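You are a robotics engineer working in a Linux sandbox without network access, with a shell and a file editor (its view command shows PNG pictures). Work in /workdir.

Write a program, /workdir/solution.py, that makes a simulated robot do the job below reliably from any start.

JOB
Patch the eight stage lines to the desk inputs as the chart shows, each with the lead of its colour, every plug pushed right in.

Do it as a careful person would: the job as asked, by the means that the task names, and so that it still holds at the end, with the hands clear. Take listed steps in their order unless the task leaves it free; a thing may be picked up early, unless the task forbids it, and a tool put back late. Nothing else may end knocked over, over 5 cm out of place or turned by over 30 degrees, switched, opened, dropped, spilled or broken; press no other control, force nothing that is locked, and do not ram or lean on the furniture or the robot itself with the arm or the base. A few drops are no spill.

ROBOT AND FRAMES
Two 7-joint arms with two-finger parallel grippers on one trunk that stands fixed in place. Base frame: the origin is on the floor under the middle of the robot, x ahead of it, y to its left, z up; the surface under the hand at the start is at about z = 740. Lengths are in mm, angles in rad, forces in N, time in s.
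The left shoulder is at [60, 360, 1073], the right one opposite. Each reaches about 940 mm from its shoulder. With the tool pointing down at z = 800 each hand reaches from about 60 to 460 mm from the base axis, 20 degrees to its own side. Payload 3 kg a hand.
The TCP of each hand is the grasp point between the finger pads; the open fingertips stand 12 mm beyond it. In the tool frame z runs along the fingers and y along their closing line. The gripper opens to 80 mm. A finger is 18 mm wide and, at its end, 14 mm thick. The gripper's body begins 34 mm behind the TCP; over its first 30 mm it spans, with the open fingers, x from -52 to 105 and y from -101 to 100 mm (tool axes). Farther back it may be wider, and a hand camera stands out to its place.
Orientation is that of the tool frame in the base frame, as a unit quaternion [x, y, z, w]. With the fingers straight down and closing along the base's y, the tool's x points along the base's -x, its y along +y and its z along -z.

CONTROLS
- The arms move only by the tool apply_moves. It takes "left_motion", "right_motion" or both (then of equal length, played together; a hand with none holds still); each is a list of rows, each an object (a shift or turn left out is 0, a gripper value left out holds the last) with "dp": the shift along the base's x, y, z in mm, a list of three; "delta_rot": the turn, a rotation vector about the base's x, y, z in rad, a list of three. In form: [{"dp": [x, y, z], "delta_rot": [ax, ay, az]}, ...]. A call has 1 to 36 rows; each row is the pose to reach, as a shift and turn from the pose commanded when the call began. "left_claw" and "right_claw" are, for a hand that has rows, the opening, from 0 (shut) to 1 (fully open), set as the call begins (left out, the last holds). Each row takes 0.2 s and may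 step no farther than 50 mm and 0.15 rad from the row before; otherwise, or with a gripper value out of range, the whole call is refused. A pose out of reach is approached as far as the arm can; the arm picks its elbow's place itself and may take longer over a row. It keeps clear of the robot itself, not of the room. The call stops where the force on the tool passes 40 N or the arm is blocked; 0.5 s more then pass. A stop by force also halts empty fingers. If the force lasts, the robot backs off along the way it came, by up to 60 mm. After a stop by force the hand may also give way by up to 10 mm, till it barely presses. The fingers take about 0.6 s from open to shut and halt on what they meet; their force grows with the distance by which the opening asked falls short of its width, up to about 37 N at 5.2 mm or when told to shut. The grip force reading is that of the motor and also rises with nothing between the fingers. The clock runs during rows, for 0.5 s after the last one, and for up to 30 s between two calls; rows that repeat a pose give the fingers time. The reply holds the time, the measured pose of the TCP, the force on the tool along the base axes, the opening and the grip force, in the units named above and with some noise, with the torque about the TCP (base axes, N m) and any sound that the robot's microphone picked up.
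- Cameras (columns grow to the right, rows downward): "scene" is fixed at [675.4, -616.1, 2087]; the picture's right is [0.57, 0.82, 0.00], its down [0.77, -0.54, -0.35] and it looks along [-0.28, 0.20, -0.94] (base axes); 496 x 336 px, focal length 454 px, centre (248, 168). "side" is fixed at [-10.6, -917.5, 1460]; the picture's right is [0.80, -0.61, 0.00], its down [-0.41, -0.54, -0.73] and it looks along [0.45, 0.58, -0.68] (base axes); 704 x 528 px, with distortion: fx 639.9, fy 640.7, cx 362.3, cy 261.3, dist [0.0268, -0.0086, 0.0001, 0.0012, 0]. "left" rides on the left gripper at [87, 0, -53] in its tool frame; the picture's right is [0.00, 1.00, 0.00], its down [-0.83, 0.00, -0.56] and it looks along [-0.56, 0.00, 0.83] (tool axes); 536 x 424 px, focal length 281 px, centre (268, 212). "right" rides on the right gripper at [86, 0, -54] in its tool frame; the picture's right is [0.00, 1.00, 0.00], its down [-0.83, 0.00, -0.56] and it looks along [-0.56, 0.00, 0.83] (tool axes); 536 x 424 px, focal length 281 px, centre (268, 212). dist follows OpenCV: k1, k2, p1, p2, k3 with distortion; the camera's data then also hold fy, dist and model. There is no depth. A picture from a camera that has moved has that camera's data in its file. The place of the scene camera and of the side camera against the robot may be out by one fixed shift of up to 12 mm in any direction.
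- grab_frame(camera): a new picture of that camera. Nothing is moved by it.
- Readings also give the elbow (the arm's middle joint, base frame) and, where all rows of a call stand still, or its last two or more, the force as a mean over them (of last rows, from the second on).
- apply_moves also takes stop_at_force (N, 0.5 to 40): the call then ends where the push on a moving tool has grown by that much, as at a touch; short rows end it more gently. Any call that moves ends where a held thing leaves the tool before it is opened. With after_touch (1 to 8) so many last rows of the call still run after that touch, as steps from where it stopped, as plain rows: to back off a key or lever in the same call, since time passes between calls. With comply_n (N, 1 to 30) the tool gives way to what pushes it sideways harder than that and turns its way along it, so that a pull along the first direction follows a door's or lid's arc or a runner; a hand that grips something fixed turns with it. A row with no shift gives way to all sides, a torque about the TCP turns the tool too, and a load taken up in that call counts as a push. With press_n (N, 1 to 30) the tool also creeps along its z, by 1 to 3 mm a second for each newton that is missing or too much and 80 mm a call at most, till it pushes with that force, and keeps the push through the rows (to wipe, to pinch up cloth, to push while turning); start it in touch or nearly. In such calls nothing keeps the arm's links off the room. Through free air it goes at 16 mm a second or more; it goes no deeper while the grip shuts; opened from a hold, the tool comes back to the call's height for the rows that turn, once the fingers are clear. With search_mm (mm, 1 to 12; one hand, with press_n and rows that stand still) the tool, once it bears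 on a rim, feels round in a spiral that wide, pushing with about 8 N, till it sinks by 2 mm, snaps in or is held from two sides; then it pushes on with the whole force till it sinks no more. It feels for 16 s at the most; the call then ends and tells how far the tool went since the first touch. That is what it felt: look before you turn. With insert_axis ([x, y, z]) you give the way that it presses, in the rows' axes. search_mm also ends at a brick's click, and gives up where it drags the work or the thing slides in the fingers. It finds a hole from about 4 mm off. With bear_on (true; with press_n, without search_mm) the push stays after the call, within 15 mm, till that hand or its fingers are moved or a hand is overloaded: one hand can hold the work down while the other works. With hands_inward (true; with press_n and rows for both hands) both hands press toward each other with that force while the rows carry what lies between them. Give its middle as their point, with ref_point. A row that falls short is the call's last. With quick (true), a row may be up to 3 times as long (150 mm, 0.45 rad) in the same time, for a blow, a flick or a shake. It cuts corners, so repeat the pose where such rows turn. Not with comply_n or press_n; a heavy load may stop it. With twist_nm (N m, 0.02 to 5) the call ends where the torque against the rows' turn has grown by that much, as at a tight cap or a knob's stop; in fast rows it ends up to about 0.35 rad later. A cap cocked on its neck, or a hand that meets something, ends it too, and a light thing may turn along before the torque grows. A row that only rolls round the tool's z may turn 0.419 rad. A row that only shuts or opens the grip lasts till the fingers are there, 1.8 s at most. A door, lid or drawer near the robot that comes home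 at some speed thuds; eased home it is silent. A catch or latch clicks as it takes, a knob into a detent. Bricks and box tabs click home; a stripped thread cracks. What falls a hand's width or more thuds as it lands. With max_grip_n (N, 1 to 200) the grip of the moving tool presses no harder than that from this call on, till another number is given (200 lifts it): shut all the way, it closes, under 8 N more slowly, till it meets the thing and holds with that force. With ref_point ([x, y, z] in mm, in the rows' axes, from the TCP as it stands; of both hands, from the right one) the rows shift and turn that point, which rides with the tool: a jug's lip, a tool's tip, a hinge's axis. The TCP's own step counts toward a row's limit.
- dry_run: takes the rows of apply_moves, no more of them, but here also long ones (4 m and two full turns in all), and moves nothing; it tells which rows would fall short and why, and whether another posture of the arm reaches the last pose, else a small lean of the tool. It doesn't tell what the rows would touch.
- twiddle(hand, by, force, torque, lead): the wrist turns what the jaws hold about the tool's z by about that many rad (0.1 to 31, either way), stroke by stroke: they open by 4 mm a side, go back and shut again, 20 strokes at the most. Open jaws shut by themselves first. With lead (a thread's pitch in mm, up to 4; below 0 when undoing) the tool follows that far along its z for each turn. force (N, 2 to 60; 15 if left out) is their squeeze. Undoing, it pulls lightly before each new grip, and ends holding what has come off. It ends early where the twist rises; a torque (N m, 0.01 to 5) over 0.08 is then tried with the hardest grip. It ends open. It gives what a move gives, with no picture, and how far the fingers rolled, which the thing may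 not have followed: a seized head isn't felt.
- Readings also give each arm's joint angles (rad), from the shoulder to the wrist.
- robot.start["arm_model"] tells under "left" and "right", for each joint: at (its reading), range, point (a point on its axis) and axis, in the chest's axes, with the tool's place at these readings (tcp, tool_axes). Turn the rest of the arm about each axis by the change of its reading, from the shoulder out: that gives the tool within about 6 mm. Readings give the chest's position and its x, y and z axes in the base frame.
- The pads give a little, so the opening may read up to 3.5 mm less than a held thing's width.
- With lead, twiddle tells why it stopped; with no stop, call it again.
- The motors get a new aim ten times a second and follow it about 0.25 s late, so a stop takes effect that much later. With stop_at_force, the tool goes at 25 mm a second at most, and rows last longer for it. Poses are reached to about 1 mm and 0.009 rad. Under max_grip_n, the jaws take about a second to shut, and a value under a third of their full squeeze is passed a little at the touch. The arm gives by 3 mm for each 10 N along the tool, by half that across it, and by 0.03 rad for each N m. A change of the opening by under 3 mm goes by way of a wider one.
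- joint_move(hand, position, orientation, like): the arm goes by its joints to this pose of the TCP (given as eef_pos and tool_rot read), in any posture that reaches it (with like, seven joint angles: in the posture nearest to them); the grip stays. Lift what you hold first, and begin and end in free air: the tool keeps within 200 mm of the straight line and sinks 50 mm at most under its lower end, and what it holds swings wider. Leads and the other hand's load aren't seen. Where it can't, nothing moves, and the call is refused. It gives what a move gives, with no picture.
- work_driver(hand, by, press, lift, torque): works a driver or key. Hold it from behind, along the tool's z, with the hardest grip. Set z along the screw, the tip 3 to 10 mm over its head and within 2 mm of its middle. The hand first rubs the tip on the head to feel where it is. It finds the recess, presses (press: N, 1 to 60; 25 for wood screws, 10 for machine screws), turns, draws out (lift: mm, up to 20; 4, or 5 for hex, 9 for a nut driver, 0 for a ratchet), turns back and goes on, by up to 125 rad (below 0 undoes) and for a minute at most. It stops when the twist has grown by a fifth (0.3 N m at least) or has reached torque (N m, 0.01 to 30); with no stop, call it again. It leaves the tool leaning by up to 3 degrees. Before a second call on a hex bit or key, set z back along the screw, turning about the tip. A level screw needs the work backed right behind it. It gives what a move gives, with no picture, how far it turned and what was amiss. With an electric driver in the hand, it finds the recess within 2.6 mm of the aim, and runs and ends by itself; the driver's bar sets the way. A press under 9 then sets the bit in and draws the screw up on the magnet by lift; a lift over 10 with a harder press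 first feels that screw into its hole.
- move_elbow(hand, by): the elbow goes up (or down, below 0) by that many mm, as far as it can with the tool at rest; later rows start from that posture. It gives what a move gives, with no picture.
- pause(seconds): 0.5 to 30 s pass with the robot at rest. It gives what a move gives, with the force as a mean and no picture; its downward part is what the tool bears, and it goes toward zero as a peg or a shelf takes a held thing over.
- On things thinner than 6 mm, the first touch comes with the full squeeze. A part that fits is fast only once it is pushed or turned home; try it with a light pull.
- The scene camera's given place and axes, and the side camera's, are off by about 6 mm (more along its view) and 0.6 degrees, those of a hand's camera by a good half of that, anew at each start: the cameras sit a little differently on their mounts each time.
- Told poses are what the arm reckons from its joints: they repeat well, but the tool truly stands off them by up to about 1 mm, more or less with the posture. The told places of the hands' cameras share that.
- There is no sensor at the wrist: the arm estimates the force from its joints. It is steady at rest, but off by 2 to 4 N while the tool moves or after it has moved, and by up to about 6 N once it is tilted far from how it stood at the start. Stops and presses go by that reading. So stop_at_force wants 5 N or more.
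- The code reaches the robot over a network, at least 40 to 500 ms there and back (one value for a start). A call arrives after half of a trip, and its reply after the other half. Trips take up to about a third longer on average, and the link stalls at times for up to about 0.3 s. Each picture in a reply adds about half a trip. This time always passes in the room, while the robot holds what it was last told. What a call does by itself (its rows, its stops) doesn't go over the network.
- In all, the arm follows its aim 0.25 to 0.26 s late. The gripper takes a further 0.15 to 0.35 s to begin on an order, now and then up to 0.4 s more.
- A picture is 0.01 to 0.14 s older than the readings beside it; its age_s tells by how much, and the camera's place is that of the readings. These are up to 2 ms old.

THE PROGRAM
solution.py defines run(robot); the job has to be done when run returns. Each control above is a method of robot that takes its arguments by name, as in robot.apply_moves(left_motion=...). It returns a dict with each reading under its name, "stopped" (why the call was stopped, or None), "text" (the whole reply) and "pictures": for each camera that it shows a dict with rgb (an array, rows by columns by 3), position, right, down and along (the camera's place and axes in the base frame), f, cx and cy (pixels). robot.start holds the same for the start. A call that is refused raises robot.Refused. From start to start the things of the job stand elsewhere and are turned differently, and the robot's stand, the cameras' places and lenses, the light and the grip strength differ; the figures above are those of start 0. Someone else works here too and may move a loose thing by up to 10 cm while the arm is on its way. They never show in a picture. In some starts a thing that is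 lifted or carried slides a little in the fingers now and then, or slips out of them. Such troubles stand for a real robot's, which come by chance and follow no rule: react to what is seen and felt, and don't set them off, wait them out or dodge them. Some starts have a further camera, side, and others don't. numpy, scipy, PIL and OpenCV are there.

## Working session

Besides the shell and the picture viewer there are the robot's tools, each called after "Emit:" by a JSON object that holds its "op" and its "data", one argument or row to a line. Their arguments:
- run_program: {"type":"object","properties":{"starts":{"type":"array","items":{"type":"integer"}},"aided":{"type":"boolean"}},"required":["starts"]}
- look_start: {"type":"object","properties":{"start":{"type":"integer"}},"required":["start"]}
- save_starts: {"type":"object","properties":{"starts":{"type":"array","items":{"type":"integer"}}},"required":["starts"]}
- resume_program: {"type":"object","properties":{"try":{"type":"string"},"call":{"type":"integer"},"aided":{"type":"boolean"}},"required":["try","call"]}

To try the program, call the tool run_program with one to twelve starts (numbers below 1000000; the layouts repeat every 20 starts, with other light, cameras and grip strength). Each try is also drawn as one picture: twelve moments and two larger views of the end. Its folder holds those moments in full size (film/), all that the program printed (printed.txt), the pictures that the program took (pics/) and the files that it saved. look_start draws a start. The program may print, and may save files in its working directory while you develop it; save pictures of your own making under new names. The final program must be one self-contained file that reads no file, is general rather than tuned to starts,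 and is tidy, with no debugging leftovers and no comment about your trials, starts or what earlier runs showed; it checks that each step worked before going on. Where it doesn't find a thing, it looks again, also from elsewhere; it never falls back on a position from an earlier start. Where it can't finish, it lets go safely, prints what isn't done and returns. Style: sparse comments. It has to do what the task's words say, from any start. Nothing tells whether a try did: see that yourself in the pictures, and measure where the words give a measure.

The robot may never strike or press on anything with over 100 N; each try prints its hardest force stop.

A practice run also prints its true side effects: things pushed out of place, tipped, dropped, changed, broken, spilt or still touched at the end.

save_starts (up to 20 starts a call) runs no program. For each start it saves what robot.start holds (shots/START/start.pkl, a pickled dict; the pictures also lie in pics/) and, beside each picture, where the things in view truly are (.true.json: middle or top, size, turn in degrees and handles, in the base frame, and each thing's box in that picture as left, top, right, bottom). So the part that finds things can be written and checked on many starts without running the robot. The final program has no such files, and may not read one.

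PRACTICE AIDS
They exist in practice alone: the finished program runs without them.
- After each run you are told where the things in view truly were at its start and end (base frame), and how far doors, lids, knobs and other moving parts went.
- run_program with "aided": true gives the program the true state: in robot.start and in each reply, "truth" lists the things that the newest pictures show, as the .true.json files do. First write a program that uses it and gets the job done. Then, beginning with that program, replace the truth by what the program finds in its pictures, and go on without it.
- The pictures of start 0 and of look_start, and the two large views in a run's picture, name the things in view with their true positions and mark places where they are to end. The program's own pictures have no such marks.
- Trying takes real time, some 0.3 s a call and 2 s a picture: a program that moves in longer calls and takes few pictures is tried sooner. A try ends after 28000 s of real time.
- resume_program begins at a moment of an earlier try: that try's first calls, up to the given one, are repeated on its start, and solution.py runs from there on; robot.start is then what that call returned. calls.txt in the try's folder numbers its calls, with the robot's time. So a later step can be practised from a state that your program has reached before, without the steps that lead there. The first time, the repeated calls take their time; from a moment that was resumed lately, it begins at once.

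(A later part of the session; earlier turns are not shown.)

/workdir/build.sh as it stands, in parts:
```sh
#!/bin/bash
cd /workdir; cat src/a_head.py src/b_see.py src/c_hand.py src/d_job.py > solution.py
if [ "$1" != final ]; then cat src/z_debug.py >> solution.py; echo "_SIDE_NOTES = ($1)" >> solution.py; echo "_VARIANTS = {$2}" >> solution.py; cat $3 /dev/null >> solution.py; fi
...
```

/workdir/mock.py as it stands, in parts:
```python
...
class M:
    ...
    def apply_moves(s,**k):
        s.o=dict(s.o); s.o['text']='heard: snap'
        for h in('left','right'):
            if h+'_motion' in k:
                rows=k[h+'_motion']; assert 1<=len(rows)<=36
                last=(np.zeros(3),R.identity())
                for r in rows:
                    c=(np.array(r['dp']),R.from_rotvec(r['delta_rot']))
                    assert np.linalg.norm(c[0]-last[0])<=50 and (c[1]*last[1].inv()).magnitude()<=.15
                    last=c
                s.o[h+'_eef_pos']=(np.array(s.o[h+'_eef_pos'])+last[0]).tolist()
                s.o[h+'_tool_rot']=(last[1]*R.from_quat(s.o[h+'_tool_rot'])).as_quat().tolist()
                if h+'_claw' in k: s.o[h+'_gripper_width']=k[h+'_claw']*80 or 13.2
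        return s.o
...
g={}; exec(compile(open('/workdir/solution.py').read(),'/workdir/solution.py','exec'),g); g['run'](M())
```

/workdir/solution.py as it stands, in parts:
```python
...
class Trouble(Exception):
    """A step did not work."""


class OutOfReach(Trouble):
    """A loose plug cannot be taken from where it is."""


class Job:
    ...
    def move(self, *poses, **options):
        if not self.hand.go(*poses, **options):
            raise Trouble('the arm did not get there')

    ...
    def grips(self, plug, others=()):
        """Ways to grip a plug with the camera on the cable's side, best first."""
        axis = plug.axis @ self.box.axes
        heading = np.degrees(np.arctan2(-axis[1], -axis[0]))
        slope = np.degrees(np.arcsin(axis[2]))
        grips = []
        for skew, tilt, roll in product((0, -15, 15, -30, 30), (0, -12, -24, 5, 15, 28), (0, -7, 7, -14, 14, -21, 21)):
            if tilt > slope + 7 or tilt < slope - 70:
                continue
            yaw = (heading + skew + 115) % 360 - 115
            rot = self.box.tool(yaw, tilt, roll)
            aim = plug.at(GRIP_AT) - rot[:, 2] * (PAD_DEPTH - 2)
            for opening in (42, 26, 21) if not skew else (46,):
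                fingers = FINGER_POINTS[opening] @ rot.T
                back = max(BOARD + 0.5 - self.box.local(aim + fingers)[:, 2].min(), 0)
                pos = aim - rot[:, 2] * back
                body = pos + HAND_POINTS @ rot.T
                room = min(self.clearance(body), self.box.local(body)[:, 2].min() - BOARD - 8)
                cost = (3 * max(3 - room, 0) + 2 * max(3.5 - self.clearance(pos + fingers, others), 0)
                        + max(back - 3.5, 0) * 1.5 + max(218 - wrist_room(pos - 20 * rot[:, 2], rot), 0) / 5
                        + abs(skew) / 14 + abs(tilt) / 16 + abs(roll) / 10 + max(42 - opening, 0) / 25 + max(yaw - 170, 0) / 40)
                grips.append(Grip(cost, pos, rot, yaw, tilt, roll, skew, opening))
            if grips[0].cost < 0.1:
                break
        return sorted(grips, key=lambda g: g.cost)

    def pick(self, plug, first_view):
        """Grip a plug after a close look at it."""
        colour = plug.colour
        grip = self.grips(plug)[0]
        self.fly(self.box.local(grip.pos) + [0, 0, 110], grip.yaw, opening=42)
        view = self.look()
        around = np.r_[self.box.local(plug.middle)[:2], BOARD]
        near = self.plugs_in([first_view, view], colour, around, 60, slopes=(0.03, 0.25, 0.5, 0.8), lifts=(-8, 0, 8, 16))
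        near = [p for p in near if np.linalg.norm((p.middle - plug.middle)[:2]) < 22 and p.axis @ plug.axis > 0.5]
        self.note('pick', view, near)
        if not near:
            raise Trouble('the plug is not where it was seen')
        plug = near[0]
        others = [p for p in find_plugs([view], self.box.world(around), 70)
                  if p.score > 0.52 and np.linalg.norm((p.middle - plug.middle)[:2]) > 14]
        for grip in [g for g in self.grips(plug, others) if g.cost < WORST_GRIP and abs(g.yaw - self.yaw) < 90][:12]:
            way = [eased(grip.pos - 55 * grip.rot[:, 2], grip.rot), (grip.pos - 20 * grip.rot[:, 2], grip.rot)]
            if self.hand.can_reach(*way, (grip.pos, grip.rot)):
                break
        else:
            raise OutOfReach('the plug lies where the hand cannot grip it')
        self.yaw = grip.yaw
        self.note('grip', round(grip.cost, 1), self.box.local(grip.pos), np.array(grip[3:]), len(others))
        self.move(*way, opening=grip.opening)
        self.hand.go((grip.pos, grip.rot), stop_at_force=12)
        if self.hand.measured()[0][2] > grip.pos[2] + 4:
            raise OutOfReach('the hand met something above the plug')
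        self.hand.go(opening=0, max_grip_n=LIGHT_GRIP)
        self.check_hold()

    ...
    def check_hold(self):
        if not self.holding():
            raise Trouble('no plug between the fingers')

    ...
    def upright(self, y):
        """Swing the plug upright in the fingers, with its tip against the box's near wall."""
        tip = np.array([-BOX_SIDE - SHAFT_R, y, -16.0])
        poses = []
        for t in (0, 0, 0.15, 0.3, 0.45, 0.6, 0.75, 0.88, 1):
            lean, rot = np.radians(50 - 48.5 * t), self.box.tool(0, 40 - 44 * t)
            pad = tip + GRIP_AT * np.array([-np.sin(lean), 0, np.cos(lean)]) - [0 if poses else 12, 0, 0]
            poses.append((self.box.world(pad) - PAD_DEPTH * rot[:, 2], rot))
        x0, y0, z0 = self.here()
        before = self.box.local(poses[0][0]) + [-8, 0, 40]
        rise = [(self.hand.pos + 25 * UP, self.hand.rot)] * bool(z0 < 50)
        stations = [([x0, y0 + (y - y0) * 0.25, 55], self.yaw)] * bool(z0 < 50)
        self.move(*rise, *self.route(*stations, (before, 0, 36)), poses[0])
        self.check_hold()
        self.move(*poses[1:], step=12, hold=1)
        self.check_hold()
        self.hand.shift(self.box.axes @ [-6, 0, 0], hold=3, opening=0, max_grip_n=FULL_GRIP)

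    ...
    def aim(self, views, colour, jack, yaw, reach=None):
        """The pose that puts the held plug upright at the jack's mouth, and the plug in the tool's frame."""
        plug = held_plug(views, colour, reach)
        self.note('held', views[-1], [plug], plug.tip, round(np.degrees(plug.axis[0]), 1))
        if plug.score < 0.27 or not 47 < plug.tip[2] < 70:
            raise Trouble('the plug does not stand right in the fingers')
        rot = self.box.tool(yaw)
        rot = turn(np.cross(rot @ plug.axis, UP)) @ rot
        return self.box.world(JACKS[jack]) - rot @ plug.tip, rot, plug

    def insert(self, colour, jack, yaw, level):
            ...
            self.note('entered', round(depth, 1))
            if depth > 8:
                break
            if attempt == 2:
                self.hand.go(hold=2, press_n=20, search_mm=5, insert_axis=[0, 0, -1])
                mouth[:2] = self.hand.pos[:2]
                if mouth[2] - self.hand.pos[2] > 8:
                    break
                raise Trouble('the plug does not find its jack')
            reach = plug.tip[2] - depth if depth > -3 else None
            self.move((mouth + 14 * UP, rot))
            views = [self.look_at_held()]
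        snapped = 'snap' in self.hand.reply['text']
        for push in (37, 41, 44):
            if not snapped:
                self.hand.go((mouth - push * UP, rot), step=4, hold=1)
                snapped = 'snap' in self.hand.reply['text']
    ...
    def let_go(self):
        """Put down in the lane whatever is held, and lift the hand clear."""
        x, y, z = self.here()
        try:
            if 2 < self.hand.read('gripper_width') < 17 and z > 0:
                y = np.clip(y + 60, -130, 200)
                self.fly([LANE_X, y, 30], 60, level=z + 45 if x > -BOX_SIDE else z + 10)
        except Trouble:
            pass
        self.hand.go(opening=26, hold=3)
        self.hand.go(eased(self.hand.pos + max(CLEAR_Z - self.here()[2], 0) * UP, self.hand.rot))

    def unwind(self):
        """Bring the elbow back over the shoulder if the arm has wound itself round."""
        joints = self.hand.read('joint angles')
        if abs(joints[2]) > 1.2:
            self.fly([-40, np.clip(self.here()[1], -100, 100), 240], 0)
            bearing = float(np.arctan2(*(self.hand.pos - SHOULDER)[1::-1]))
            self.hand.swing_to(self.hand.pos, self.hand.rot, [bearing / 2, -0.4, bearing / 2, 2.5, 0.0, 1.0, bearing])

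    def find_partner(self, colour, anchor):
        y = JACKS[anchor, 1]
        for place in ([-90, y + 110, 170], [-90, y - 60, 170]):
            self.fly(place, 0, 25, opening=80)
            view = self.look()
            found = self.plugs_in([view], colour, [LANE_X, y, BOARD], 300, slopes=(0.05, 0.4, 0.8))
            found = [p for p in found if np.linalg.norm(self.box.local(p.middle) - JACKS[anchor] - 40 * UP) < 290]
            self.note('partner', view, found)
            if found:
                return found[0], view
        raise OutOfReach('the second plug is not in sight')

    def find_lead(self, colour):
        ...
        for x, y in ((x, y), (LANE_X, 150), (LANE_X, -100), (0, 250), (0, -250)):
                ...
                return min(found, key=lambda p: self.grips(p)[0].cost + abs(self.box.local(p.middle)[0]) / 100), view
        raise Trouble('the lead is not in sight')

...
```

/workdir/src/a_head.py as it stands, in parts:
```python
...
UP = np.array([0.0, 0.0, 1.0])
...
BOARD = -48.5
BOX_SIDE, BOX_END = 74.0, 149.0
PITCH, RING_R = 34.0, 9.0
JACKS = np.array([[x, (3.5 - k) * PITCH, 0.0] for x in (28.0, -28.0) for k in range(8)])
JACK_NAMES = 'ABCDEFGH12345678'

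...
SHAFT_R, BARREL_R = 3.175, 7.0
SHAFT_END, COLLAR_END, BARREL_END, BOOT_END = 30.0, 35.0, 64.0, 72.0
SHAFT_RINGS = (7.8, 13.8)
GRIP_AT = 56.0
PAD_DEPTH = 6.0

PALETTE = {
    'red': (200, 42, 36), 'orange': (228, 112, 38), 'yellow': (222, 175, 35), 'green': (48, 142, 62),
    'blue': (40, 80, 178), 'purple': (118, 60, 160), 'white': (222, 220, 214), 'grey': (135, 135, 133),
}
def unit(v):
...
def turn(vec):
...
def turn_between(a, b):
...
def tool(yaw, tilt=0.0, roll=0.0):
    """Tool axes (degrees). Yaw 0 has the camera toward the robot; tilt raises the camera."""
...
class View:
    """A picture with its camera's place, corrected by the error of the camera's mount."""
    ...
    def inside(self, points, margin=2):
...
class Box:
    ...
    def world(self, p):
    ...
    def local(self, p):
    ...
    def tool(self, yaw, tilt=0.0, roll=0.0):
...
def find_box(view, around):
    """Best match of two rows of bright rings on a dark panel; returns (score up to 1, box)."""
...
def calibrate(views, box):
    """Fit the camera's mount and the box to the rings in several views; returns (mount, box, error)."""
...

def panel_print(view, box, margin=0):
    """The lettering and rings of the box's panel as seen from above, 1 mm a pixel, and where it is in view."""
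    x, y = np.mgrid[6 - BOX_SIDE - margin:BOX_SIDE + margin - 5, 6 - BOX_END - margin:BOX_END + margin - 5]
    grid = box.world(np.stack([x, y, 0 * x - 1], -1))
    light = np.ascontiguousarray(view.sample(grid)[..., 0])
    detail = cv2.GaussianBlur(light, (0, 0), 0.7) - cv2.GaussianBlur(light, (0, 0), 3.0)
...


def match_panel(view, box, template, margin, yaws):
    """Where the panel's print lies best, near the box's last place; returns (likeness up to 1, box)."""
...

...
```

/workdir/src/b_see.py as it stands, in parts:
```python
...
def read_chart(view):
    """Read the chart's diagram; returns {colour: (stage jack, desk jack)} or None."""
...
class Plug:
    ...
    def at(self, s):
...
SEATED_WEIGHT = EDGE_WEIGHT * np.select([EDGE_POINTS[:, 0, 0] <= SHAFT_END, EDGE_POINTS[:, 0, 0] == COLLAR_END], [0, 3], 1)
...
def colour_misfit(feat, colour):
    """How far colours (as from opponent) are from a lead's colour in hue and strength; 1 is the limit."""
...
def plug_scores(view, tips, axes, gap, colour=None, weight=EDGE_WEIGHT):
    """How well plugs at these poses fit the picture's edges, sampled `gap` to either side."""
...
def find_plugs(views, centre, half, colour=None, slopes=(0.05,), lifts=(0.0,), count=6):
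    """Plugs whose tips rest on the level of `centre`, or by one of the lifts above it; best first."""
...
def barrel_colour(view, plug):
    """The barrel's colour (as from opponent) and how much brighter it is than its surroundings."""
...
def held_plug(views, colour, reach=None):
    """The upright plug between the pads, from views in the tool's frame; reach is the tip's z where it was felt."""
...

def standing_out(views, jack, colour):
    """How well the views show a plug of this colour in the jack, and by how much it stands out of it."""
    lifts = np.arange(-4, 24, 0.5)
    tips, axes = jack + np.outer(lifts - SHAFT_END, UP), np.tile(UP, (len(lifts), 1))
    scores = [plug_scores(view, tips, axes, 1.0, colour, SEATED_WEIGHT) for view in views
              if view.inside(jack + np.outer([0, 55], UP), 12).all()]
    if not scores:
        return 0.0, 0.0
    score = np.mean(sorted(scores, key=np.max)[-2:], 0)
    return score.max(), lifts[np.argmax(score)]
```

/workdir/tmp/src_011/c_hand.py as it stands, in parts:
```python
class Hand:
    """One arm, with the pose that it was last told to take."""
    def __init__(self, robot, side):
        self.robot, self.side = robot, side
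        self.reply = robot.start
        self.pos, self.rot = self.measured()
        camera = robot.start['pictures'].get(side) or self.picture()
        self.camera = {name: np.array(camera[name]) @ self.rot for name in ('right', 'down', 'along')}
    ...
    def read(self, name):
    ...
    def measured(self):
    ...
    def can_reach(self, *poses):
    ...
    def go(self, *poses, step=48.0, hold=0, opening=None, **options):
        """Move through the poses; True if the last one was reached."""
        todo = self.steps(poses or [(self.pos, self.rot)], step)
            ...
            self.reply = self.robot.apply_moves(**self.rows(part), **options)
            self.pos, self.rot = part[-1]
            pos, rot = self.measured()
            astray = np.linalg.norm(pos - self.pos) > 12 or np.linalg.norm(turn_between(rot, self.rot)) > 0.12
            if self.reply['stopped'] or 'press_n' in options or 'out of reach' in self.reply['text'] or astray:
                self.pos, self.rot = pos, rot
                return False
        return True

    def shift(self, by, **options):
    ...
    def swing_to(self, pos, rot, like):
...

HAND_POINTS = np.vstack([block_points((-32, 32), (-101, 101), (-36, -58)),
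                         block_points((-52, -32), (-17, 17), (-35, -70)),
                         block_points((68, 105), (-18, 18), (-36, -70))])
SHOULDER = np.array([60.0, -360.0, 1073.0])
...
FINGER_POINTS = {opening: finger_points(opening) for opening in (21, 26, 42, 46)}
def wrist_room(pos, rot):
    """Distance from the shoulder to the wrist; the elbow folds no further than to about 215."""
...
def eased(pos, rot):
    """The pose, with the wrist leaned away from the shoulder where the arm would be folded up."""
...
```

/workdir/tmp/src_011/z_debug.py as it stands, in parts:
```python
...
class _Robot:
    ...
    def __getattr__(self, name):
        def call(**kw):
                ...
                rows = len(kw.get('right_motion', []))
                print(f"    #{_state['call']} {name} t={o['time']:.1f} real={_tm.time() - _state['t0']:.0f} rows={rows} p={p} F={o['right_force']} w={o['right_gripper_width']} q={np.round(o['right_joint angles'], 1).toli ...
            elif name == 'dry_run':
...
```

```bash
cd /workdir && python3 - <<'E'
import re
p='src/a_head.py'; s=open(p).read()
s=s.replace("""GRIP_AT = 56.0
PAD_DEPTH = 6.0
""","""GRIP_AT = 54.5
PAD_DEPTH = 7.0
""")
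s=s.replace("""BOX_SIDE, BOX_END = 74.0, 149.0
""","""BOX_SIDE, BOX_END = 74.0, 149.0
BOARD_EDGE, BOARD_THICKNESS = -183.0, 8.0
CHART_FOOT, CHART_END, CHART_LEAN = 148.0, 190.0, np.radians(25)
""")
s=s.replace("""


def panel_print(""","""

def panel_print(""").replace("\n\n\n\ndef panel_print","\n\n\ndef panel_print")
s=s.replace("""def match_panel(""","""def panel_lettering(views, box):
    \"\"\"The panel's print as the views agree on it, without the jacks.\"\"\"
    prints = np.ma.stack([np.ma.masked_array(image, seen == 0) for image, seen in (panel_print(v, box) for v in views)])
    x, y = np.mgrid[6 - BOX_SIDE:BOX_SIDE - 5, 6 - BOX_END:BOX_END - 5]
    apart = np.hypot(x[..., None] - JACKS[:, 0], y[..., None] - JACKS[:, 1]).min(-1)
    return (np.ma.median(prints, 0).filled(0) * (apart > RING_R + 5)).astype(np.float32)


def match_panel(""")
open(p,'w').write(s)

p='src/b_see.py'; s=open(p).read()
i=s.index('def standing_out')
s=s[:i]+'''def standing_out(views, jack, colour):
    """How much evidence the views hold of a plug of this colour in the jack, and how far it stands out."""
    lifts = np.arange(-4, 24, 0.5)
    tips, axes = jack + np.outer(lifts - SHAFT_END, UP), np.tile(UP, (len(lifts), 1))
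    total = np.zeros(len(lifts))
    for view in views:
        if view.inside(jack + np.outer([0, 55], UP), 12).all() and unit(view.pos - jack - 25 * UP)[2] < 0.87:
            score = plug_scores(view, tips, axes, 1.0, colour, SEATED_WEIGHT)
            total += score * (score.max() > 0.28)
    return total.max(), lifts[np.argmax(total)]
'''
open(p,'w').write(s)

p='src/c_hand.py'; s=open(p).read()
s=s.replace("""        self.reply = robot.start
""","""        self.reply = robot.start
        self.sounds = ''
""")
s=s.replace("""            self.pos, self.rot = part[-1]
            pos, rot = self.measured()
            astray = np.linalg.norm(pos - self.pos) > 12 or np.linalg.norm(turn_between(rot, self.rot)) > 0.12
            if self.reply['stopped'] or 'press_n' in options or 'out of reach' in self.reply['text'] or astray:
                self.pos, self.rot = pos, rot
                return False
        return True
""","""            self.sounds += self.reply['text'].partition('heard')[2]
            self.pos, self.rot = part[-1]
            pos, rot = self.measured()
            off, loaded = np.linalg.norm(pos - self.pos), np.linalg.norm(self.read('force')) > 5
            failed = self.reply['stopped'] or off > 12 or np.linalg.norm(turn_between(rot, self.rot)) > 0.15
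            if failed or 'press_n' in options or 'out of reach' in self.reply['text'] or (off > 3 and not loaded):
                self.pos, self.rot = pos, rot
            if failed:
                return False
        return True

    def heard(self, sound):
        \"\"\"Whether there was such a sound since this was last asked.\"\"\"
        there = sound in self.sounds
        self.sounds = self.sounds.replace(sound, '')
        return there
""")
s=s.replace('"""Move through the poses; True if the last one was reached."""','"""Move through the poses; False if the hand was stopped or stayed far from the last one."""')
s=s.replace("(-101, 101), (-36, -58))","(-101, 101), (-34, -58))").replace("(-17, 17), (-35, -70))","(-17, 17), (-34, -70))")
open(p,'w').write(s)
E
cat > src/d_job.py <<'E'


LANE_X = -125.0
CARRY_Z, CLEAR_Z, CROSS_Z = 360.0, 170.0, 145.0
LIGHT_GRIP, FULL_GRIP = 12, 200
NEAR_YAW, FAR_YAW, BACK_YAW = 0, 90, 90
WORST_GRIP = 9.0
LOOSE = 4.0
LEADS = 8

Grip = namedtuple('Grip', 'cost pos rot yaw tilt roll skew back opening')


class Trouble(Exception):
    """A step did not work."""


class OutOfReach(Trouble):
    """A loose plug cannot be taken from where it is."""


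def toward_camera(yaw):
    return -np.array([np.cos(np.radians(yaw)), np.sin(np.radians(yaw)), 0.0])


class Job:
    """Places are in the box's frame; a station is (place, yaw, tilt)."""

    def __init__(self, robot):
        self.robot = robot
        self.hand = Hand(robot, 'right')
        self.mount = np.zeros(6)
        self.box = self.desk = self.chart = self.lettering = None
        self.last_seen = {colour: [] for colour in PALETTE}
        self.seated = {}
        self.missed = []

    def note(self, *what):
        pass

    # Moving

    def here(self):
        return self.box.local(self.hand.pos)

    def station(self):
        x, y, z = self.hand.rot[:, 0] @ self.box.axes
        return self.here(), (np.degrees(np.arctan2(-y, -x)) + 135) % 360 - 135, np.degrees(np.arcsin(z))

    def pose(self, place, yaw, tilt=0.0):
        return eased(self.box.world(place), self.box.tool(yaw, tilt))

    def route(self, *stations):
        """Poses from here through the stations, turning the wrist by way of the yaws between."""
        poses, last = [], np.r_[self.station()]
        for station in stations:
            goal = np.r_[tuple(station)]
            count = int(np.ceil(max(np.linalg.norm((goal - last)[:3]) / 140, abs(goal[3] - last[3]) / 24, 1)))
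            poses += [self.pose(p[:3], p[3], p[4]) for p in np.linspace(last, goal, count + 1)[1:]]
            last = goal
        return poses

    def move(self, *poses, **options):
        if not self.hand.go(*poses, **options):
            raise Trouble('the arm did not get there')

    def creep(self, *stations, limit=8):
        """Go slowly; False where something holds the hand back."""
        return self.hand.go(*self.route(*stations), stop_at_force=limit)

    def fly(self, goal, yaw, tilt=0.0, **options):
        """Take the empty hand to a station by way of a level above the leads."""
        if self.here()[2] < CLEAR_Z - 15:
            self.rise()
        over = np.r_[goal[:2], max(goal[2], CLEAR_Z)]
        self.move(*self.route((over, yaw, tilt)), **options)
        if goal[2] < over[2] and not self.creep((goal, yaw, tilt), limit=14):
            raise Trouble('the hand met something on its way down')

    def rise(self):
        """Lift the empty hand; where a lead has caught on it, sink, draw back and turn to shed it."""
        for back, swing, limit in ((0, 0, 6), (45, 0, 6), (10, 40, 6), (10, -80, 6), (45, 40, 25)):
            place, yaw, _ = self.station()
            if back:
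                self.note('snag', self.look(), [], place)
                aside = np.r_[(place - back * toward_camera(yaw))[:2], max(place[2] - 15, 62)]
                self.creep((np.r_[place[:2], aside[2]], yaw, 0), (aside, np.clip(yaw + swing, -95, 190), -10), limit=12)
                place, yaw, _ = self.station()
            if self.creep((np.r_[place[:2], max(place[2], CLEAR_Z)], yaw, 0), limit=limit):
                return

    def unwind(self):
        """Bring the elbow back over the shoulder if the arm has wound itself round."""
        if abs(self.hand.read('joint angles')[2]) > 1.2:
            self.fly([-70, np.clip(self.here()[1], -100, 100), 280], 0)
            bearing = float(np.arctan2(*(self.hand.pos - SHOULDER)[1::-1]))
            self.hand.swing_to(self.hand.pos, self.hand.rot, [bearing / 2, -0.4, bearing / 2, 2.5, 0.0, 1.0, bearing])

    # Seeing

    def look(self):
        return View(self.hand.picture(), self.mount)

    def survey(self):
        """Find the box and the leads, calibrate the hand camera and read the chart."""
        Hand(self.robot, 'left').go(([330, 560, 1130], tool(0)))
        for y in (-280, -140, -420, -280):
            self.hand.go(([410, y, 1100], tool(0)))
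            view = self.look()
            score, self.box = find_box(view, [500, y])
            if score > 0.5 and self.measure(view):
                break
        else:
            raise Trouble('the patch box is not in sight')
        for place, tilt in (([0, 0, 205], -22), ([-30, 40, 230], -18), ([20, -40, 190], -28), ([-40, 0, 260], -10)):
            self.fly(place, 0, tilt)
            self.chart = read_chart(self.look())
            if self.chart:
                return
        raise Trouble('the chart cannot be read')

    def measure(self, first_view):
        views = [first_view]
        for station in (([20, 0, 110], 0, 15), ([0, 60, 110], -60, 0), ([10, 230, 170], 0, 20),
                        ([0, 90, 95], 90, 0), ([0, -70, 95], 90, 0), ([10, -230, 170], 0, 20)):
            self.move(*self.route(station), opening=80)
            views.append(self.look())
        mount, box, error = calibrate(views, self.box)
        self.note('survey', error, mount, box.origin)
        if error > 0.8:
            return False
        self.mount, self.box, self.desk = mount, box, box
        self.lettering = panel_lettering(views, box)
        for colour in PALETTE:
            found = [p for view, y in ((views[3], 240), (views[6], -240))
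                     for p in self.plugs_in([view], colour, [-20, y, BOARD], 220)]
            self.last_seen[colour] = sorted(found, key=lambda p: -p.score)[:2]
        return True

    def box_in(self, view):
        """The box as this view shows it; if it has been shifted, that is its place from now on."""
        shown = panel_print(view, self.box)[1].mean()
        if shown < 0.45:
            return self.box
        like, box = match_panel(view, self.box, self.lettering, 7, np.arange(-2.5, 2.6, 0.5))
        if like < 0.2 and shown > 0.75:
            like, box = match_panel(view, self.box, self.lettering, 130, np.arange(-40, 41, 2))
        self.note('    box', round(shown, 2), round(like, 2), self.box.local(box.origin), round(box.yaw - self.box.yaw, 2))
        if like < 0.3:
            return self.box
        if np.linalg.norm(box.world(JACKS) - self.box.world(JACKS), axis=1).max() > 4:
            self.box = box
            self.note('BOX MOVED', self.desk.local(box.origin), box.yaw - self.desk.yaw)
        return box

    def clearance(self, points, others=()):
        """Least distance from points to the box, the plugs in it, the chart and some loose plugs."""
        x, y, z = self.desk.local(points).T
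        gap = np.maximum((CHART_FOOT - x) * np.cos(CHART_LEAN) + (z - BOARD) * np.sin(CHART_LEAN), np.abs(y) - CHART_END)
        x, y, z = self.box.local(points).T
        gap = np.minimum(gap, np.max([np.abs(x) - BOX_SIDE, np.abs(y) - BOX_END, z + 1], 0))
        for jack in self.seated:
            beside = np.hypot(x - JACKS[jack, 0], y - JACKS[jack, 1]) - BARREL_R
            gap = np.minimum(gap, np.maximum(beside, z - (BOOT_END - SHAFT_END)))
        for plug in others:
            s = np.clip((points - plug.tip) @ plug.axis, 0, BOOT_END)
            radius = np.where((s > SHAFT_END - 4) & (s < BARREL_END + 4), BARREL_R, SHAFT_R)
            gap = np.minimum(gap, np.linalg.norm(points - plug.at(s), axis=1) - radius)
        return gap.min()

    def plugs_in(self, views, colour, around, half, **options):
        """Loose plugs of a colour that the views show, best first."""
        good = []
        for plug in find_plugs(views, self.box.world(around), half, colour, **options):
            feat, brighter = barrel_colour(views[-1], plug)
            shade = {'white': brighter > 0.3, 'grey': brighter < 0.42}.get(colour, True)
            in_sight = self.clearance(np.linspace(plug.middle, views[-1].pos, 80)) > 1
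            if plug.score > 0.42 and colour_misfit(feat, colour) < 1 and shade and in_sight:
                good.append(plug)
        return good

    def misses(self, plug):
        return sum(np.linalg.norm(plug.middle - spot) < 12 for spot in self.missed)

    def find_lead(self, colour):
        """The plug of a loose lead that is the easier to take, and the view that shows it."""
        spots = [(LANE_X, 150), (LANE_X, -100), (0, 250), (0, -250), (40, 0), (LANE_X, 330), (LANE_X, -300)]
        if self.last_seen[colour]:
            spots.insert(0, self.box.local(np.mean([p.middle for p in self.last_seen[colour]], 0))[:2])
        for x, y in spots:
            self.fly([np.clip(x + 40, -90, 40), y, CLEAR_Z], 0, 25, opening=80)
            view = self.look()
            self.box_in(view)
            found = self.plugs_in([view], colour, [x, y, BOARD], 240, slopes=(0.05, 0.4))[:2]
            found = [p for p in found or self.plugs_in([view], colour, [0, 0, 0], BOX_END) if self.misses(p) < 2]
            self.note('lead', view, found)
            if found:
                self.last_seen[colour] = found
                return min(found, key=lambda p: self.grips(p)[0].cost + 6 * self.misses(p) - 8 * p.score
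                           + abs(self.box.local(p.middle)[0]) / 100), view
        raise Trouble('the lead is not in sight')

    def find_partner(self, colour, anchor):
        """The loose plug of a lead whose other plug is in the anchor jack, and the view that shows it."""
        y = JACKS[anchor, 1]
        for place, yaw in (([-90, y + 110, CLEAR_Z], 0), ([-90, y - 60, CLEAR_Z], 0), ([-110, y + 120, CLEAR_Z], 90),
                           ([60, y, CLEAR_Z + 30], 0)):
            self.fly(place, yaw, 25, opening=80)
            view = self.look()
            self.box_in(view)
            for level in (BOARD, 0):
                found = self.plugs_in([view], colour, [place[0] - 35, y, level], 300, slopes=(0.05, 0.4, 0.8), count=10)
                found = [p for p in found if self.misses(p) < 2 and (level < 0 or self.over_box(self.box.local(p.middle)))
                         and 25 < np.linalg.norm((self.box.local(p.middle) - JACKS[anchor])[:2]) < 280]
                self.note('partner', view, found)
                if found:
                    return max(found, key=lambda p: p.score - 0.2 * self.misses(p)), view
        raise OutOfReach('the second plug is not in sight')

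    def inspect(self, jacks, enough):
        """How far the plug in each of these jacks stands out of it; None where no view shows it."""
        views, lifts = [], {}
        for jack in jacks:
            for yaw in (0, -45, 45, 90, -85, 140, None):
                evidence, lift = standing_out(views, self.box.world(JACKS[jack]), self.seated[jack])
                if evidence > enough * (2 if lift > LOOSE else 1) or yaw is None:
                    break
                self.fly(JACKS[jack] + 85 * toward_camera(yaw) + CLEAR_Z * UP, yaw, 5, opening=80)
                views.append(self.look())
                self.box_in(views[-1])
                self.note('inspect', views[-1], [])
            lifts[jack] = lift if evidence else None
            self.note('    stands', JACK_NAMES[jack], round(evidence, 2), lift)
        return lifts

    # Handling

    @staticmethod
    def over_box(place, margin=0):
        return abs(place[0]) < BOX_SIDE + margin and abs(place[1]) < BOX_END + margin

    def grips(self, plug, others=()):
        """Ways to grip a plug with the camera on the cable's side, best first."""
        axis = plug.axis @ self.box.axes
        heading = np.degrees(np.arctan2(-axis[1], -axis[0]))
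        slope = np.degrees(np.arcsin(axis[2]))
        ground = 0.0 if self.over_box(self.box.local(plug.middle)) else BOARD
        grips = []
        for skew, droop, roll in product((0, -15, 15, -30, 30), (0, -6, 12, 26, 42), (0, -4, 4, -8, 8, -14, 14, -21, 21)):
            yaw, tilt = (heading + skew + 125) % 360 - 125, min(slope, 30) - droop
            rot = self.box.tool(yaw, tilt, roll)
            aim = plug.at(GRIP_AT) - rot[:, 2] * (PAD_DEPTH - 1)
            for opening in (42, 26, 21) if not skew else (46,):
                fingers = FINGER_POINTS[opening] @ rot.T
                x, _, z = self.desk.local(aim + fingers).T
                least = max(ground + 2.2 - (z + BOARD_THICKNESS * (x < BOARD_EDGE)).min(), 0)
                for back in (least, least + 2):
                    pos = aim - rot[:, 2] * back
                    body = pos + HAND_POINTS @ rot.T
                    room = min(self.clearance(body), self.box.local(body)[:, 2].min() - BOARD - 8)
                    cost = (3 * max(3 - room, 0) + 2 * max(3 - self.clearance(pos + fingers, others), 0)
                            + max(back - 2, 0) ** 2 * 0.6 + max(218 - wrist_room(pos - 20 * rot[:, 2], rot), 0) / 5
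                            + abs(skew) / 14 + 0.6 * (skew > 0) + abs(droop) / 14 + abs(roll) / 10
                            + max(42 - opening, 0) / 25 + max(yaw - 170, -100 - yaw, 0) / 12)
                    grips.append(Grip(cost, pos, rot, yaw, tilt, roll, skew, back, opening))
                    if room > 3:
                        break
            if grips[0].cost < 0.1:
                break
        return sorted(grips, key=lambda g: g.cost)

    def pick(self, plug, first_view):
        """Grip a plug lightly, after a close look at it."""
        colour, place = plug.colour, self.box.local(plug.middle)
        self.missed.append(plug.middle)
        grip = self.grips(plug)[0]
        self.fly(self.box.local(grip.pos) + 110 * UP, grip.yaw, max(grip.tilt, 0), opening=42)
        view = self.look()
        around = np.r_[place[:2], 0 if self.over_box(place) else BOARD]
        for views in ([first_view, view], [view]):
            near = self.plugs_in(views, colour, around, 60, slopes=(0.03, 0.25, 0.5, 0.8),
                                 lifts=(-8, 0, 8, 16) if len(views) > 1 else (0,))
            near = [p for p in near if np.linalg.norm((p.middle - plug.middle)[:2]) < 22 and p.axis @ plug.axis > 0.5]
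            if near:
                break
        self.note('pick', view, near)
        if not near:
            raise Trouble('the plug is not where it was seen')
        plug = near[0]
        others = [p for p in find_plugs([view], self.box.world(around), 70)
                  if p.score > 0.52 and np.linalg.norm((p.middle - plug.middle)[:2]) > 14]
        yaw = self.station()[1]
        for grip in [g for g in self.grips(plug, others) if g.cost < WORST_GRIP and abs(g.yaw - yaw) < 65][:15]:
            way = [eased(grip.pos + 90 * UP, grip.rot), eased(grip.pos - 50 * grip.rot[:, 2], grip.rot),
                   (grip.pos - 20 * grip.rot[:, 2], grip.rot), (grip.pos, grip.rot)]
            if self.hand.can_reach(*way):
                break
        else:
            self.note('no grip', self.grips(plug, others)[0])
            raise OutOfReach('the plug lies where the hand cannot grip it')
        self.note('grip', round(grip.cost, 1), self.box.local(grip.pos), np.array(grip[3:]), len(others))
        self.hand.go(*way, opening=grip.opening, stop_at_force=12)
        if np.linalg.norm(self.hand.measured()[0] - grip.pos) > 4:
            raise OutOfReach('the hand met something above the plug')
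        self.hand.go(opening=0, max_grip_n=LIGHT_GRIP)
        self.check_hold()
        self.missed.clear()

    def check_hold(self):
        if not 11 < self.hand.read('gripper_width') < 16:
            raise Trouble('no plug between the fingers')

    def wall_spot(self, colour):
        """Where along the box's near wall this lead's plugs are swung upright."""
        return min(JACKS[self.chart[colour][1], 1] + 40, 130)

    def in_lane(self, colour):
        """For the other loose leads that lie in the lane ahead of this one's spot: (nearest y, colour)."""
        points = [(self.box.local(plug.at(s)), other) for other, plugs in self.last_seen.items() if other != colour
                  for plug in plugs for s in (0, BOOT_END)]
        return sorted((y, other) for (x, y, _), other in points if x < LANE_X + 35 and y > self.wall_spot(colour) - 70)

    def lay_out(self, colour):
        """Lift the whole lead, and trail its other plug along the lane before the box."""
        y = self.wall_spot(colour)
        land = max(min([y + 290, 400] + [ahead - 45 for ahead, _ in self.in_lane(colour)]), y + 140)
        (x0, y0, _), yaw, _ = self.station()
        self.last_seen[colour] = []
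        self.move(*self.route(([x0, y0, CARRY_Z], yaw, 0)), step=35)
        self.move(*self.route(([LANE_X, y0, CARRY_Z], yaw, 0), ([LANE_X, land, CARRY_Z], 0, 0)), hold=2)
        self.check_hold()
        self.note('hanging')
        arc = [([LANE_X, land + (y - land) * t, z], 0, 0) for t, z in ((0.1, 265), (0.35, 225), (0.7, 150), (0.93, 95))]
        self.move(*self.route(*arc), step=30)
        self.check_hold()
        self.note('laid')

    def bring_round(self, y):
        """Lift a lead's second plug high enough for the hand to turn clear of the cable, and turn it."""
        (x0, y0, _), yaw, tilt = self.station()
        top = np.array([LANE_X - 10, np.clip(y0, y - 90, y + 75), 155])
        if not self.hand.shift(30 * UP, stop_at_force=8):
            raise OutOfReach('the lead is caught')
        for higher, swing in ((0, 10), (25, 45), (0, -35)):
            if (self.creep((top + higher * UP, np.clip(yaw + swing, -95, 200), tilt))
                    and self.creep(([top[0], (top[1] + y) / 2, 140 + higher], 0.25 * yaw, 28), ([top[0], y, 100], 0, 36))):
                return self.check_hold()
            self.note('snag', self.look(), [], self.here())
            self.check_hold()
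            self.creep(([(x0 + top[0]) / 2, top[1], 80], yaw, tilt), limit=12)
        raise OutOfReach('the lead is caught')

    def upright(self, y):
        """Swing the plug upright in the fingers, with its tip against the box's near wall."""
        tip = np.array([-BOX_SIDE - SHAFT_R, y, -16.0])
        poses = []
        for t in (0, 0, 0.15, 0.3, 0.45, 0.6, 0.75, 0.88, 1):
            lean, rot = np.radians(50 - 48.5 * t), self.box.tool(0, 40 - 44 * t)
            pad = tip + (GRIP_AT + 1.5) * np.array([-np.sin(lean), 0, np.cos(lean)]) - [0 if poses else 14, 0, 0]
            poses.append((self.box.world(pad) - PAD_DEPTH * rot[:, 2], rot))
        self.move(*self.route((self.box.local(poses[0][0]) + [-8, 0, 40], 0, 36)), poses[0], stop_at_force=10)
        self.check_hold()
        self.move(*poses[1:], hold=1, stop_at_force=14)
        self.hand.shift(self.box.axes @ [-6, 0, 0], hold=3, opening=0, max_grip_n=FULL_GRIP)
        self.check_hold()

    def look_at_held(self):
        """One picture, as a view in the tool's frame and as a view of the room."""
        self.check_hold()
        picture = self.hand.picture()
        return View({**picture, **self.hand.camera}, self.mount), View(picture, self.mount)

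    def insert(self, colour, jack, tethered):
        far, near = self.chart[colour]
        yaw = NEAR_YAW if jack == near else FAR_YAW if JACKS[far, 1] > JACKS[near, 1] else BACK_YAW
        level = CROSS_Z if tethered else 80
        (x0, y0, _), yaw0, _ = self.station()
        held = [self.look_at_held()[0]]
        for station in (([x0, y0 if tethered else JACKS[jack, 1], level], yaw0, 0), (JACKS[jack] + level * UP, yaw, 0)):
            if not self.creep(station):
                raise Trouble('the lead is caught')
        for _ in range(2):
            if self.creep((JACKS[jack] + 84 * UP, yaw, 0), limit=12):
                break
        reach = None
        for attempt in range(4):
            in_hand, view = self.look_at_held()
            plug = held_plug(held + [in_hand], colour, reach)
            self.note('held', in_hand, [plug], plug.tip, round(np.degrees(plug.axis[0]), 1))
            if plug.score < 0.27 or not 46 < plug.tip[2] < 74:
                raise Trouble('the plug does not stand right in the fingers')
            rot = self.box.tool(yaw)
            rot = turn(np.cross(rot @ plug.axis, UP)) @ rot
            mouth = self.box_in(view).world(JACKS[jack]) - rot @ plug.tip
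            self.hand.go((mouth + 7 * UP, rot), hold=1, stop_at_force=14)
            self.hand.go((mouth - 12 * UP, rot), stop_at_force=10)
            depth = mouth[2] - self.hand.measured()[0][2]
            self.note('entered', round(depth, 1))
            if depth < 8 and attempt >= 2:
                self.hand.go(hold=2, press_n=18, search_mm=5, insert_axis=[0, 0, -1])
                depth, mouth[:2] = mouth[2] - self.hand.pos[2], self.hand.pos[:2]
            if depth >= 8:
                return self.push_home(mouth, rot, colour, jack)
            reach, held = plug.tip[2] - depth if abs(depth) < 4 else None, []
            self.move((mouth + 16 * UP, rot))
        raise Trouble('the plug does not find its jack')

    def push_home(self, mouth, rot, colour, jack):
        snapped = 'snap' in self.hand.reply['text']
        for push in (37, 41, 45):
            if not snapped:
                self.hand.go((mouth - push * UP, rot), step=4, hold=1)
                snapped = 'snap' in self.hand.reply['text']
        travel = mouth - self.hand.measured()[0]
        self.note('pushed', snapped, -travel @ rot, self.hand.read('force'))
        if not snapped and travel[2] < 25:
            raise Trouble('the plug does not go in')
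        self.seated[jack] = colour
        self.release()

    def release(self):
        """Let go of a seated plug, and draw the hand out from over its cable."""
        pos, rot = np.r_[self.hand.pos[:2], self.hand.measured()[0][2]], self.hand.rot
        self.hand.go((pos, rot), opening=20, hold=3)
        self.hand.go((pos + 14 * UP, rot), (pos + 36 * UP - 20 * rot[:, 0] * [1, 1, 0], rot), stop_at_force=6)
        self.rise()

    def take_seated(self, jack, lift=0.0):
        """Grip the plug in a jack; False, with the hand clear again, if there is none."""
        self.fly(JACKS[jack] + 80 * UP, 90, opening=26)
        self.hand.go(self.pose(JACKS[jack] + (GRIP_AT + 4 - SHAFT_END + lift) * UP, 90), stop_at_force=20)
        self.hand.go(opening=0, max_grip_n=FULL_GRIP)
        if 11 < self.hand.read('gripper_width') < 23:
            return True
        self.release()
        return False

    def press_home(self, jack, lift):
        self.note('PRESS', JACK_NAMES[jack], lift)
        if self.take_seated(jack, lift):
            self.hand.shift(-(lift + 9) * UP, stop_at_force=24)
            self.release()
        else:
            del self.seated[jack]

    def pull_out(self, jack):
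        self.note('PULL', JACK_NAMES[jack])
        there = self.take_seated(jack)
        del self.seated[jack]
        if not there:
            raise Trouble('the jack is empty')
        self.hand.shift(45 * UP, step=6)
        self.hand.heard('pop')
        self.check_hold()
        place, yaw, _ = self.station()
        if not self.creep((place + 90 * UP, yaw, 0), ([LANE_X, place[1], 260], yaw, 0)):
            raise Trouble('the lead is caught')

    def let_go(self):
        """Put down in the lane whatever is held, and lift the hand clear."""
        (x, y, z), yaw, _ = self.station()
        if 2 < self.hand.read('gripper_width') < 17 and z > 15:
            level = max(z, 120) if self.over_box([x, y], 15) else z
            spot = [LANE_X, np.clip(y + 50, -130, 250)]
            for station in (([x, y, level], yaw, 0), (spot + [level], yaw, 0), (spot + [20], np.clip(yaw, 0, 100), 0)):
                self.creep(station, limit=12)
        self.hand.go(opening=26, hold=4)
        self.rise()

    # The job

    def secure(self, jacks, enough):
        """Look at these plugs, and press in again those that stand out; the jacks that stay in doubt."""
        for attempt in range(3):
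            lifts = self.inspect(jacks, enough)
            jacks = [jack for jack, lift in lifts.items() if (lift is None and not attempt) or (lift or 0) > LOOSE]
            if attempt < 2:
                for jack in jacks:
                    self.press_home(jack, lifts[jack] or 0.0)
                jacks = [jack for jack in jacks if jack in self.seated]
        return jacks

    def done(self, colour):
        return all(jack in self.seated for jack in self.chart[colour])

    def plug_one(self, colour, afresh):
        """Put the lead's next plug in; afresh, take out the one that is in and lay the lead out again."""
        far, near = self.chart[colour]
        anchor = next((jack for jack in (near, far) if jack in self.seated), None)
        tethered = anchor is not None and not afresh
        self.unwind()
        if tethered:
            self.pick(*self.find_partner(colour, anchor))
            self.bring_round(self.wall_spot(colour))
        elif anchor is None:
            self.pick(*self.find_lead(colour))
            self.lay_out(colour)
        else:
            self.pull_out(anchor)
            self.lay_out(colour)
        if tethered or anchor is None:
            self.upright(self.wall_spot(colour))
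        jack = far if tethered and anchor == near else near
        self.insert(colour, jack, tethered)
        self.note('in', JACK_NAMES[jack])
        self.unwind()
        self.secure(list(self.seated) if self.hand.heard('pop') else [jack], 0.3)

    def patch(self, colour):
        stuck = 0
        for _ in range(7):
            if self.done(colour):
                return
            try:
                self.plug_one(colour, afresh=stuck >= 2)
                stuck = 0
            except (Trouble, self.robot.Refused) as trouble:
                self.note('TROUBLE', self.look(), [], trouble)
                stuck = stuck % 2 + 1 if isinstance(trouble, OutOfReach) else stuck % 2
                self.let_go()
                if self.hand.heard('pop'):
                    self.secure(list(self.seated), 0.3)

    def next_colour(self, todo):
        """From right to left, but first a lead that lies where that one is to be laid out."""
        colour = max(todo, key=lambda c: self.chart[c][1])
        return next((other for y, other in self.in_lane(colour) if other in todo and y < self.wall_spot(colour) + 200), colour)

    def work(self):
        """Patch all leads; returns the jacks whose plugs may not be right in."""
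        self.survey()
        doubtful = []
        for _ in range(3):
            todo = [colour for colour in PALETTE if not self.done(colour)]
            while todo and len(self.seated) < 2 * LEADS:
                colour = self.next_colour(todo)
                todo.remove(colour)
                self.note('=====', colour)
                self.missed.clear()
                self.patch(colour)
            self.note('===== inspection')
            doubtful = self.secure(sorted(self.seated), 0.7)
            if all(map(self.done, PALETTE)) or ONCE:
                break
        self.note('end', self.look(), [])
        self.fly([-60, 0, 280], 0, opening=80)
        return doubtful


ONCE = True


def run(robot):
    job = Job(robot)
    try:
        for jack in job.work():
            print(f'Not done: the plug in jack {JACK_NAMES[jack]} may not be right in.')
    except (Trouble, robot.Refused) as trouble:
        print(f'Gave up: {trouble}.')
        if job.chart:
            job.let_go()
    left = [colour for colour in PALETTE if not (job.chart and job.done(colour))]
    print(f'Not done: the {", ".join(left)} lead.' if left else 'All eight leads are patched.')
E
./build.sh "" "" && time python3 mock.py 011_start0 011_start3 2>&1 | tail -20; grep -v '#' tmp/mock/log.txt | head -50 | cut -c1-200
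```

```text
Gave up: the chart cannot be read.
Not done: the red, orange, yellow, green, blue, purple, white, grey lead.
real 4
survey 0.05806902407696486 [ 0.1  0.2 -2.4 -0.   0.   0. ] [ 461.8 -315.3  797.6]
real	0m5.155s
user	0m4.850s
sys	0m0.231s
```

```bash
cd /workdir && time python3 mock.py 006_start0 009_start0 011_start0 2>&1 | tail -20; grep -v '#' tmp/mock/log.txt | head -70 | cut -c1-200
```

```text
Not done: the red, orange, yellow, green, blue, purple, white, grey lead.
real 117
survey 0.07437283947769482 [ 1.5  0.4 -1.8 -0.   0.   0. ] [ 461.8 -313.6  796.9]
===== white
    box 0.55 0.95 [ 0.  -0.9  0. ] -0.01
n001_lead [('white', array([-78., 234., -40.]), 'hd', -89, 'sl', 3, 0.64), ('white', array([-40., 234., -41.]), 'hd', -90, 'sl', 3, 0.62)]
n002_pick [('white', array([-39., 234., -42.]), 'hd', -90, 'sl', 1, 0.61)]
grip 0.6 [-39.5 238.6 -34.2] [-89.8   0.5   0.    0.    1.7  26. ] 2
hanging
laid
n003_held [('white', '', 'hd', 0, 'sl', -87, 0.09)] [ 3.6 -0.3 59.3] -3.2
n004_TROUBLE [] the plug does not stand right in the fingers
    box 0.83 0.72 [ 0.2 -0.5  0. ] -0.09
n005_lead [('white', array([-40., 235., -41.]), 'hd', -90, 'sl', 1, 0.62), ('white', array([-81., 232., -26.]), 'hd', -83, 'sl', 26, 0.6)]
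n006_pick [('white', array([-39., 235., -41.]), 'hd', -90, 'sl', 1, 0.59)]
grip 0.6 [-39.5 239.1 -34.2] [-90.    1.    0.    0.    0.9  26. ] 2
hanging
laid
n007_held [('white', '', 'hd', 0, 'sl', -87, 0.09)] [ 3.6 -0.3 59.3] -3.2
n008_TROUBLE [] the plug does not stand right in the fingers
    box 0.83 0.72 [ 0.2 -0.5  0. ] -0.09
n009_lead [('white', array([-40., 235., -41.]), 'hd', -90, 'sl', 1, 0.62), ('white', array([-81., 232., -26.]), 'hd', -83, 'sl', 26, 0.6)]
n010_pick [('white', array([-39., 235., -41.]), 'hd', -90, 'sl', 1, 0.59)]
grip 0.6 [-39.5 239.1 -34.2] [-90.    1.    0.    0.    0.9  26. ] 2
hanging
laid
n011_held [('white', '', 'hd', 0, 'sl', -87, 0.09)] [ 3.6 -0.3 59.3] -3.2
n012_TROUBLE [] the plug does not stand right in the fingers
    box 0.83 0.72 [ 0.2 -0.5  0. ] -0.09
n013_lead [('white', array([-40., 235., -41.]), 'hd', -90, 'sl', 1, 0.62), ('white', array([-81., 232., -26.]), 'hd', -83, 'sl', 26, 0.6)]
n014_pick [('white', array([-39., 235., -41.]), 'hd', -90, 'sl', 1, 0.59)]
grip 0.6 [-39.5 239.1 -34.2] [-90.    1.    0.    0.    0.9  26. ] 2
hanging
laid
n015_held [('white', '', 'hd', 0, 'sl', -87, 0.09)] [ 3.6 -0.3 59.3] -3.2
n016_TROUBLE [] the plug does not stand right in the fingers
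    box 0.83 0.72 [ 0.2 -0.5  0. ] -0.09
n017_lead [('white', array([-40., 235., -41.]), 'hd', -90, 'sl', 1, 0.62), ('white', array([-81., 232., -26.]), 'hd', -83, 'sl', 26, 0.6)]
n018_pick [('white', array([-39., 235., -41.]), 'hd', -90, 'sl', 1, 0.59)]
grip 0.6 [-39.5 239.1 -34.2] [-90.    1.    0.    0.    0.9  26. ] 2
hanging
laid
n019_held [('white', '', 'hd', 0, 'sl', -87, 0.09)] [ 3.6 -0.3 59.3] -3.2
n020_TROUBLE [] the plug does not stand right in the fingers
    box 0.83 0.72 [ 0.2 -0.5  0. ] -0.09
n021_lead [('white', array([-40., 235., -41.]), 'hd', -90, 'sl', 1, 0.62), ('white', array([-81., 232., -26.]), 'hd', -83, 'sl', 26, 0.6)]
n022_pick [('white', array([-39., 235., -41.]), 'hd', -90, 'sl', 1, 0.59)]
grip 0.6 [-39.5 239.1 -34.2] [-90.    1.    0.    0.    0.9  26. ] 2
hanging
laid
n023_held [('white', '', 'hd', 0, 'sl', -87, 0.09)] [ 3.6 -0.3 59.3] -3.2
n024_TROUBLE [] the plug does not stand right in the fingers
    box 0.83 0.72 [ 0.2 -0.5  0. ] -0.09
n025_lead [('white', array([-40., 235., -41.]), 'hd', -90, 'sl', 1, 0.62), ('white', array([-81., 232., -26.]), 'hd', -83, 'sl', 26, 0.6)]
n026_pick [('white', array([-39., 235., -41.]), 'hd', -90, 'sl', 1, 0.59)]
grip 0.6 [-39.5 239.1 -34.2] [-90.    1.    0.    0.    0.9  26. ] 2
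hanging
laid
n027_held [('white', '', 'hd', 0, 'sl', -87, 0.09)] [ 3.6 -0.3 59.3] -3.2
n028_TROUBLE [] the plug does not stand right in the fingers
===== blue
    box 0.52 1.01 [ 0.5 -1.   0. ] -0.02
n029_lead [('blue', array([110., 237., -26.]), 'hd', -77, 'sl', 25, 0.59), ('blue', array([ 73., 237., -26.]), 'hd', -80, 'sl', 26, 0.58)]
n030_pick [('blue', array([ 78., 235., -41.]), 'hd', -90, 'sl', 1, 0.55)]
grip 0.6 [ 78.4 238.9 -34.1] [-89.9   1.    0.    0.    0.9  26. ] 3
hanging
laid
n031_held [('blue', '', 'hd', 0, 'sl', -87, 0.42)] [ 3.5 -0.3 59.5] -3.5
    box 0.96 0.69 [ 0.9 -0.2  0. ] 0.03
entered 12.0
pushed True [ 0.7  0.  12. ] [0.0, 0.0, 0.0]
in 7
real	1m57.833s
user	1m56.229s
sys	0m1.639s
```

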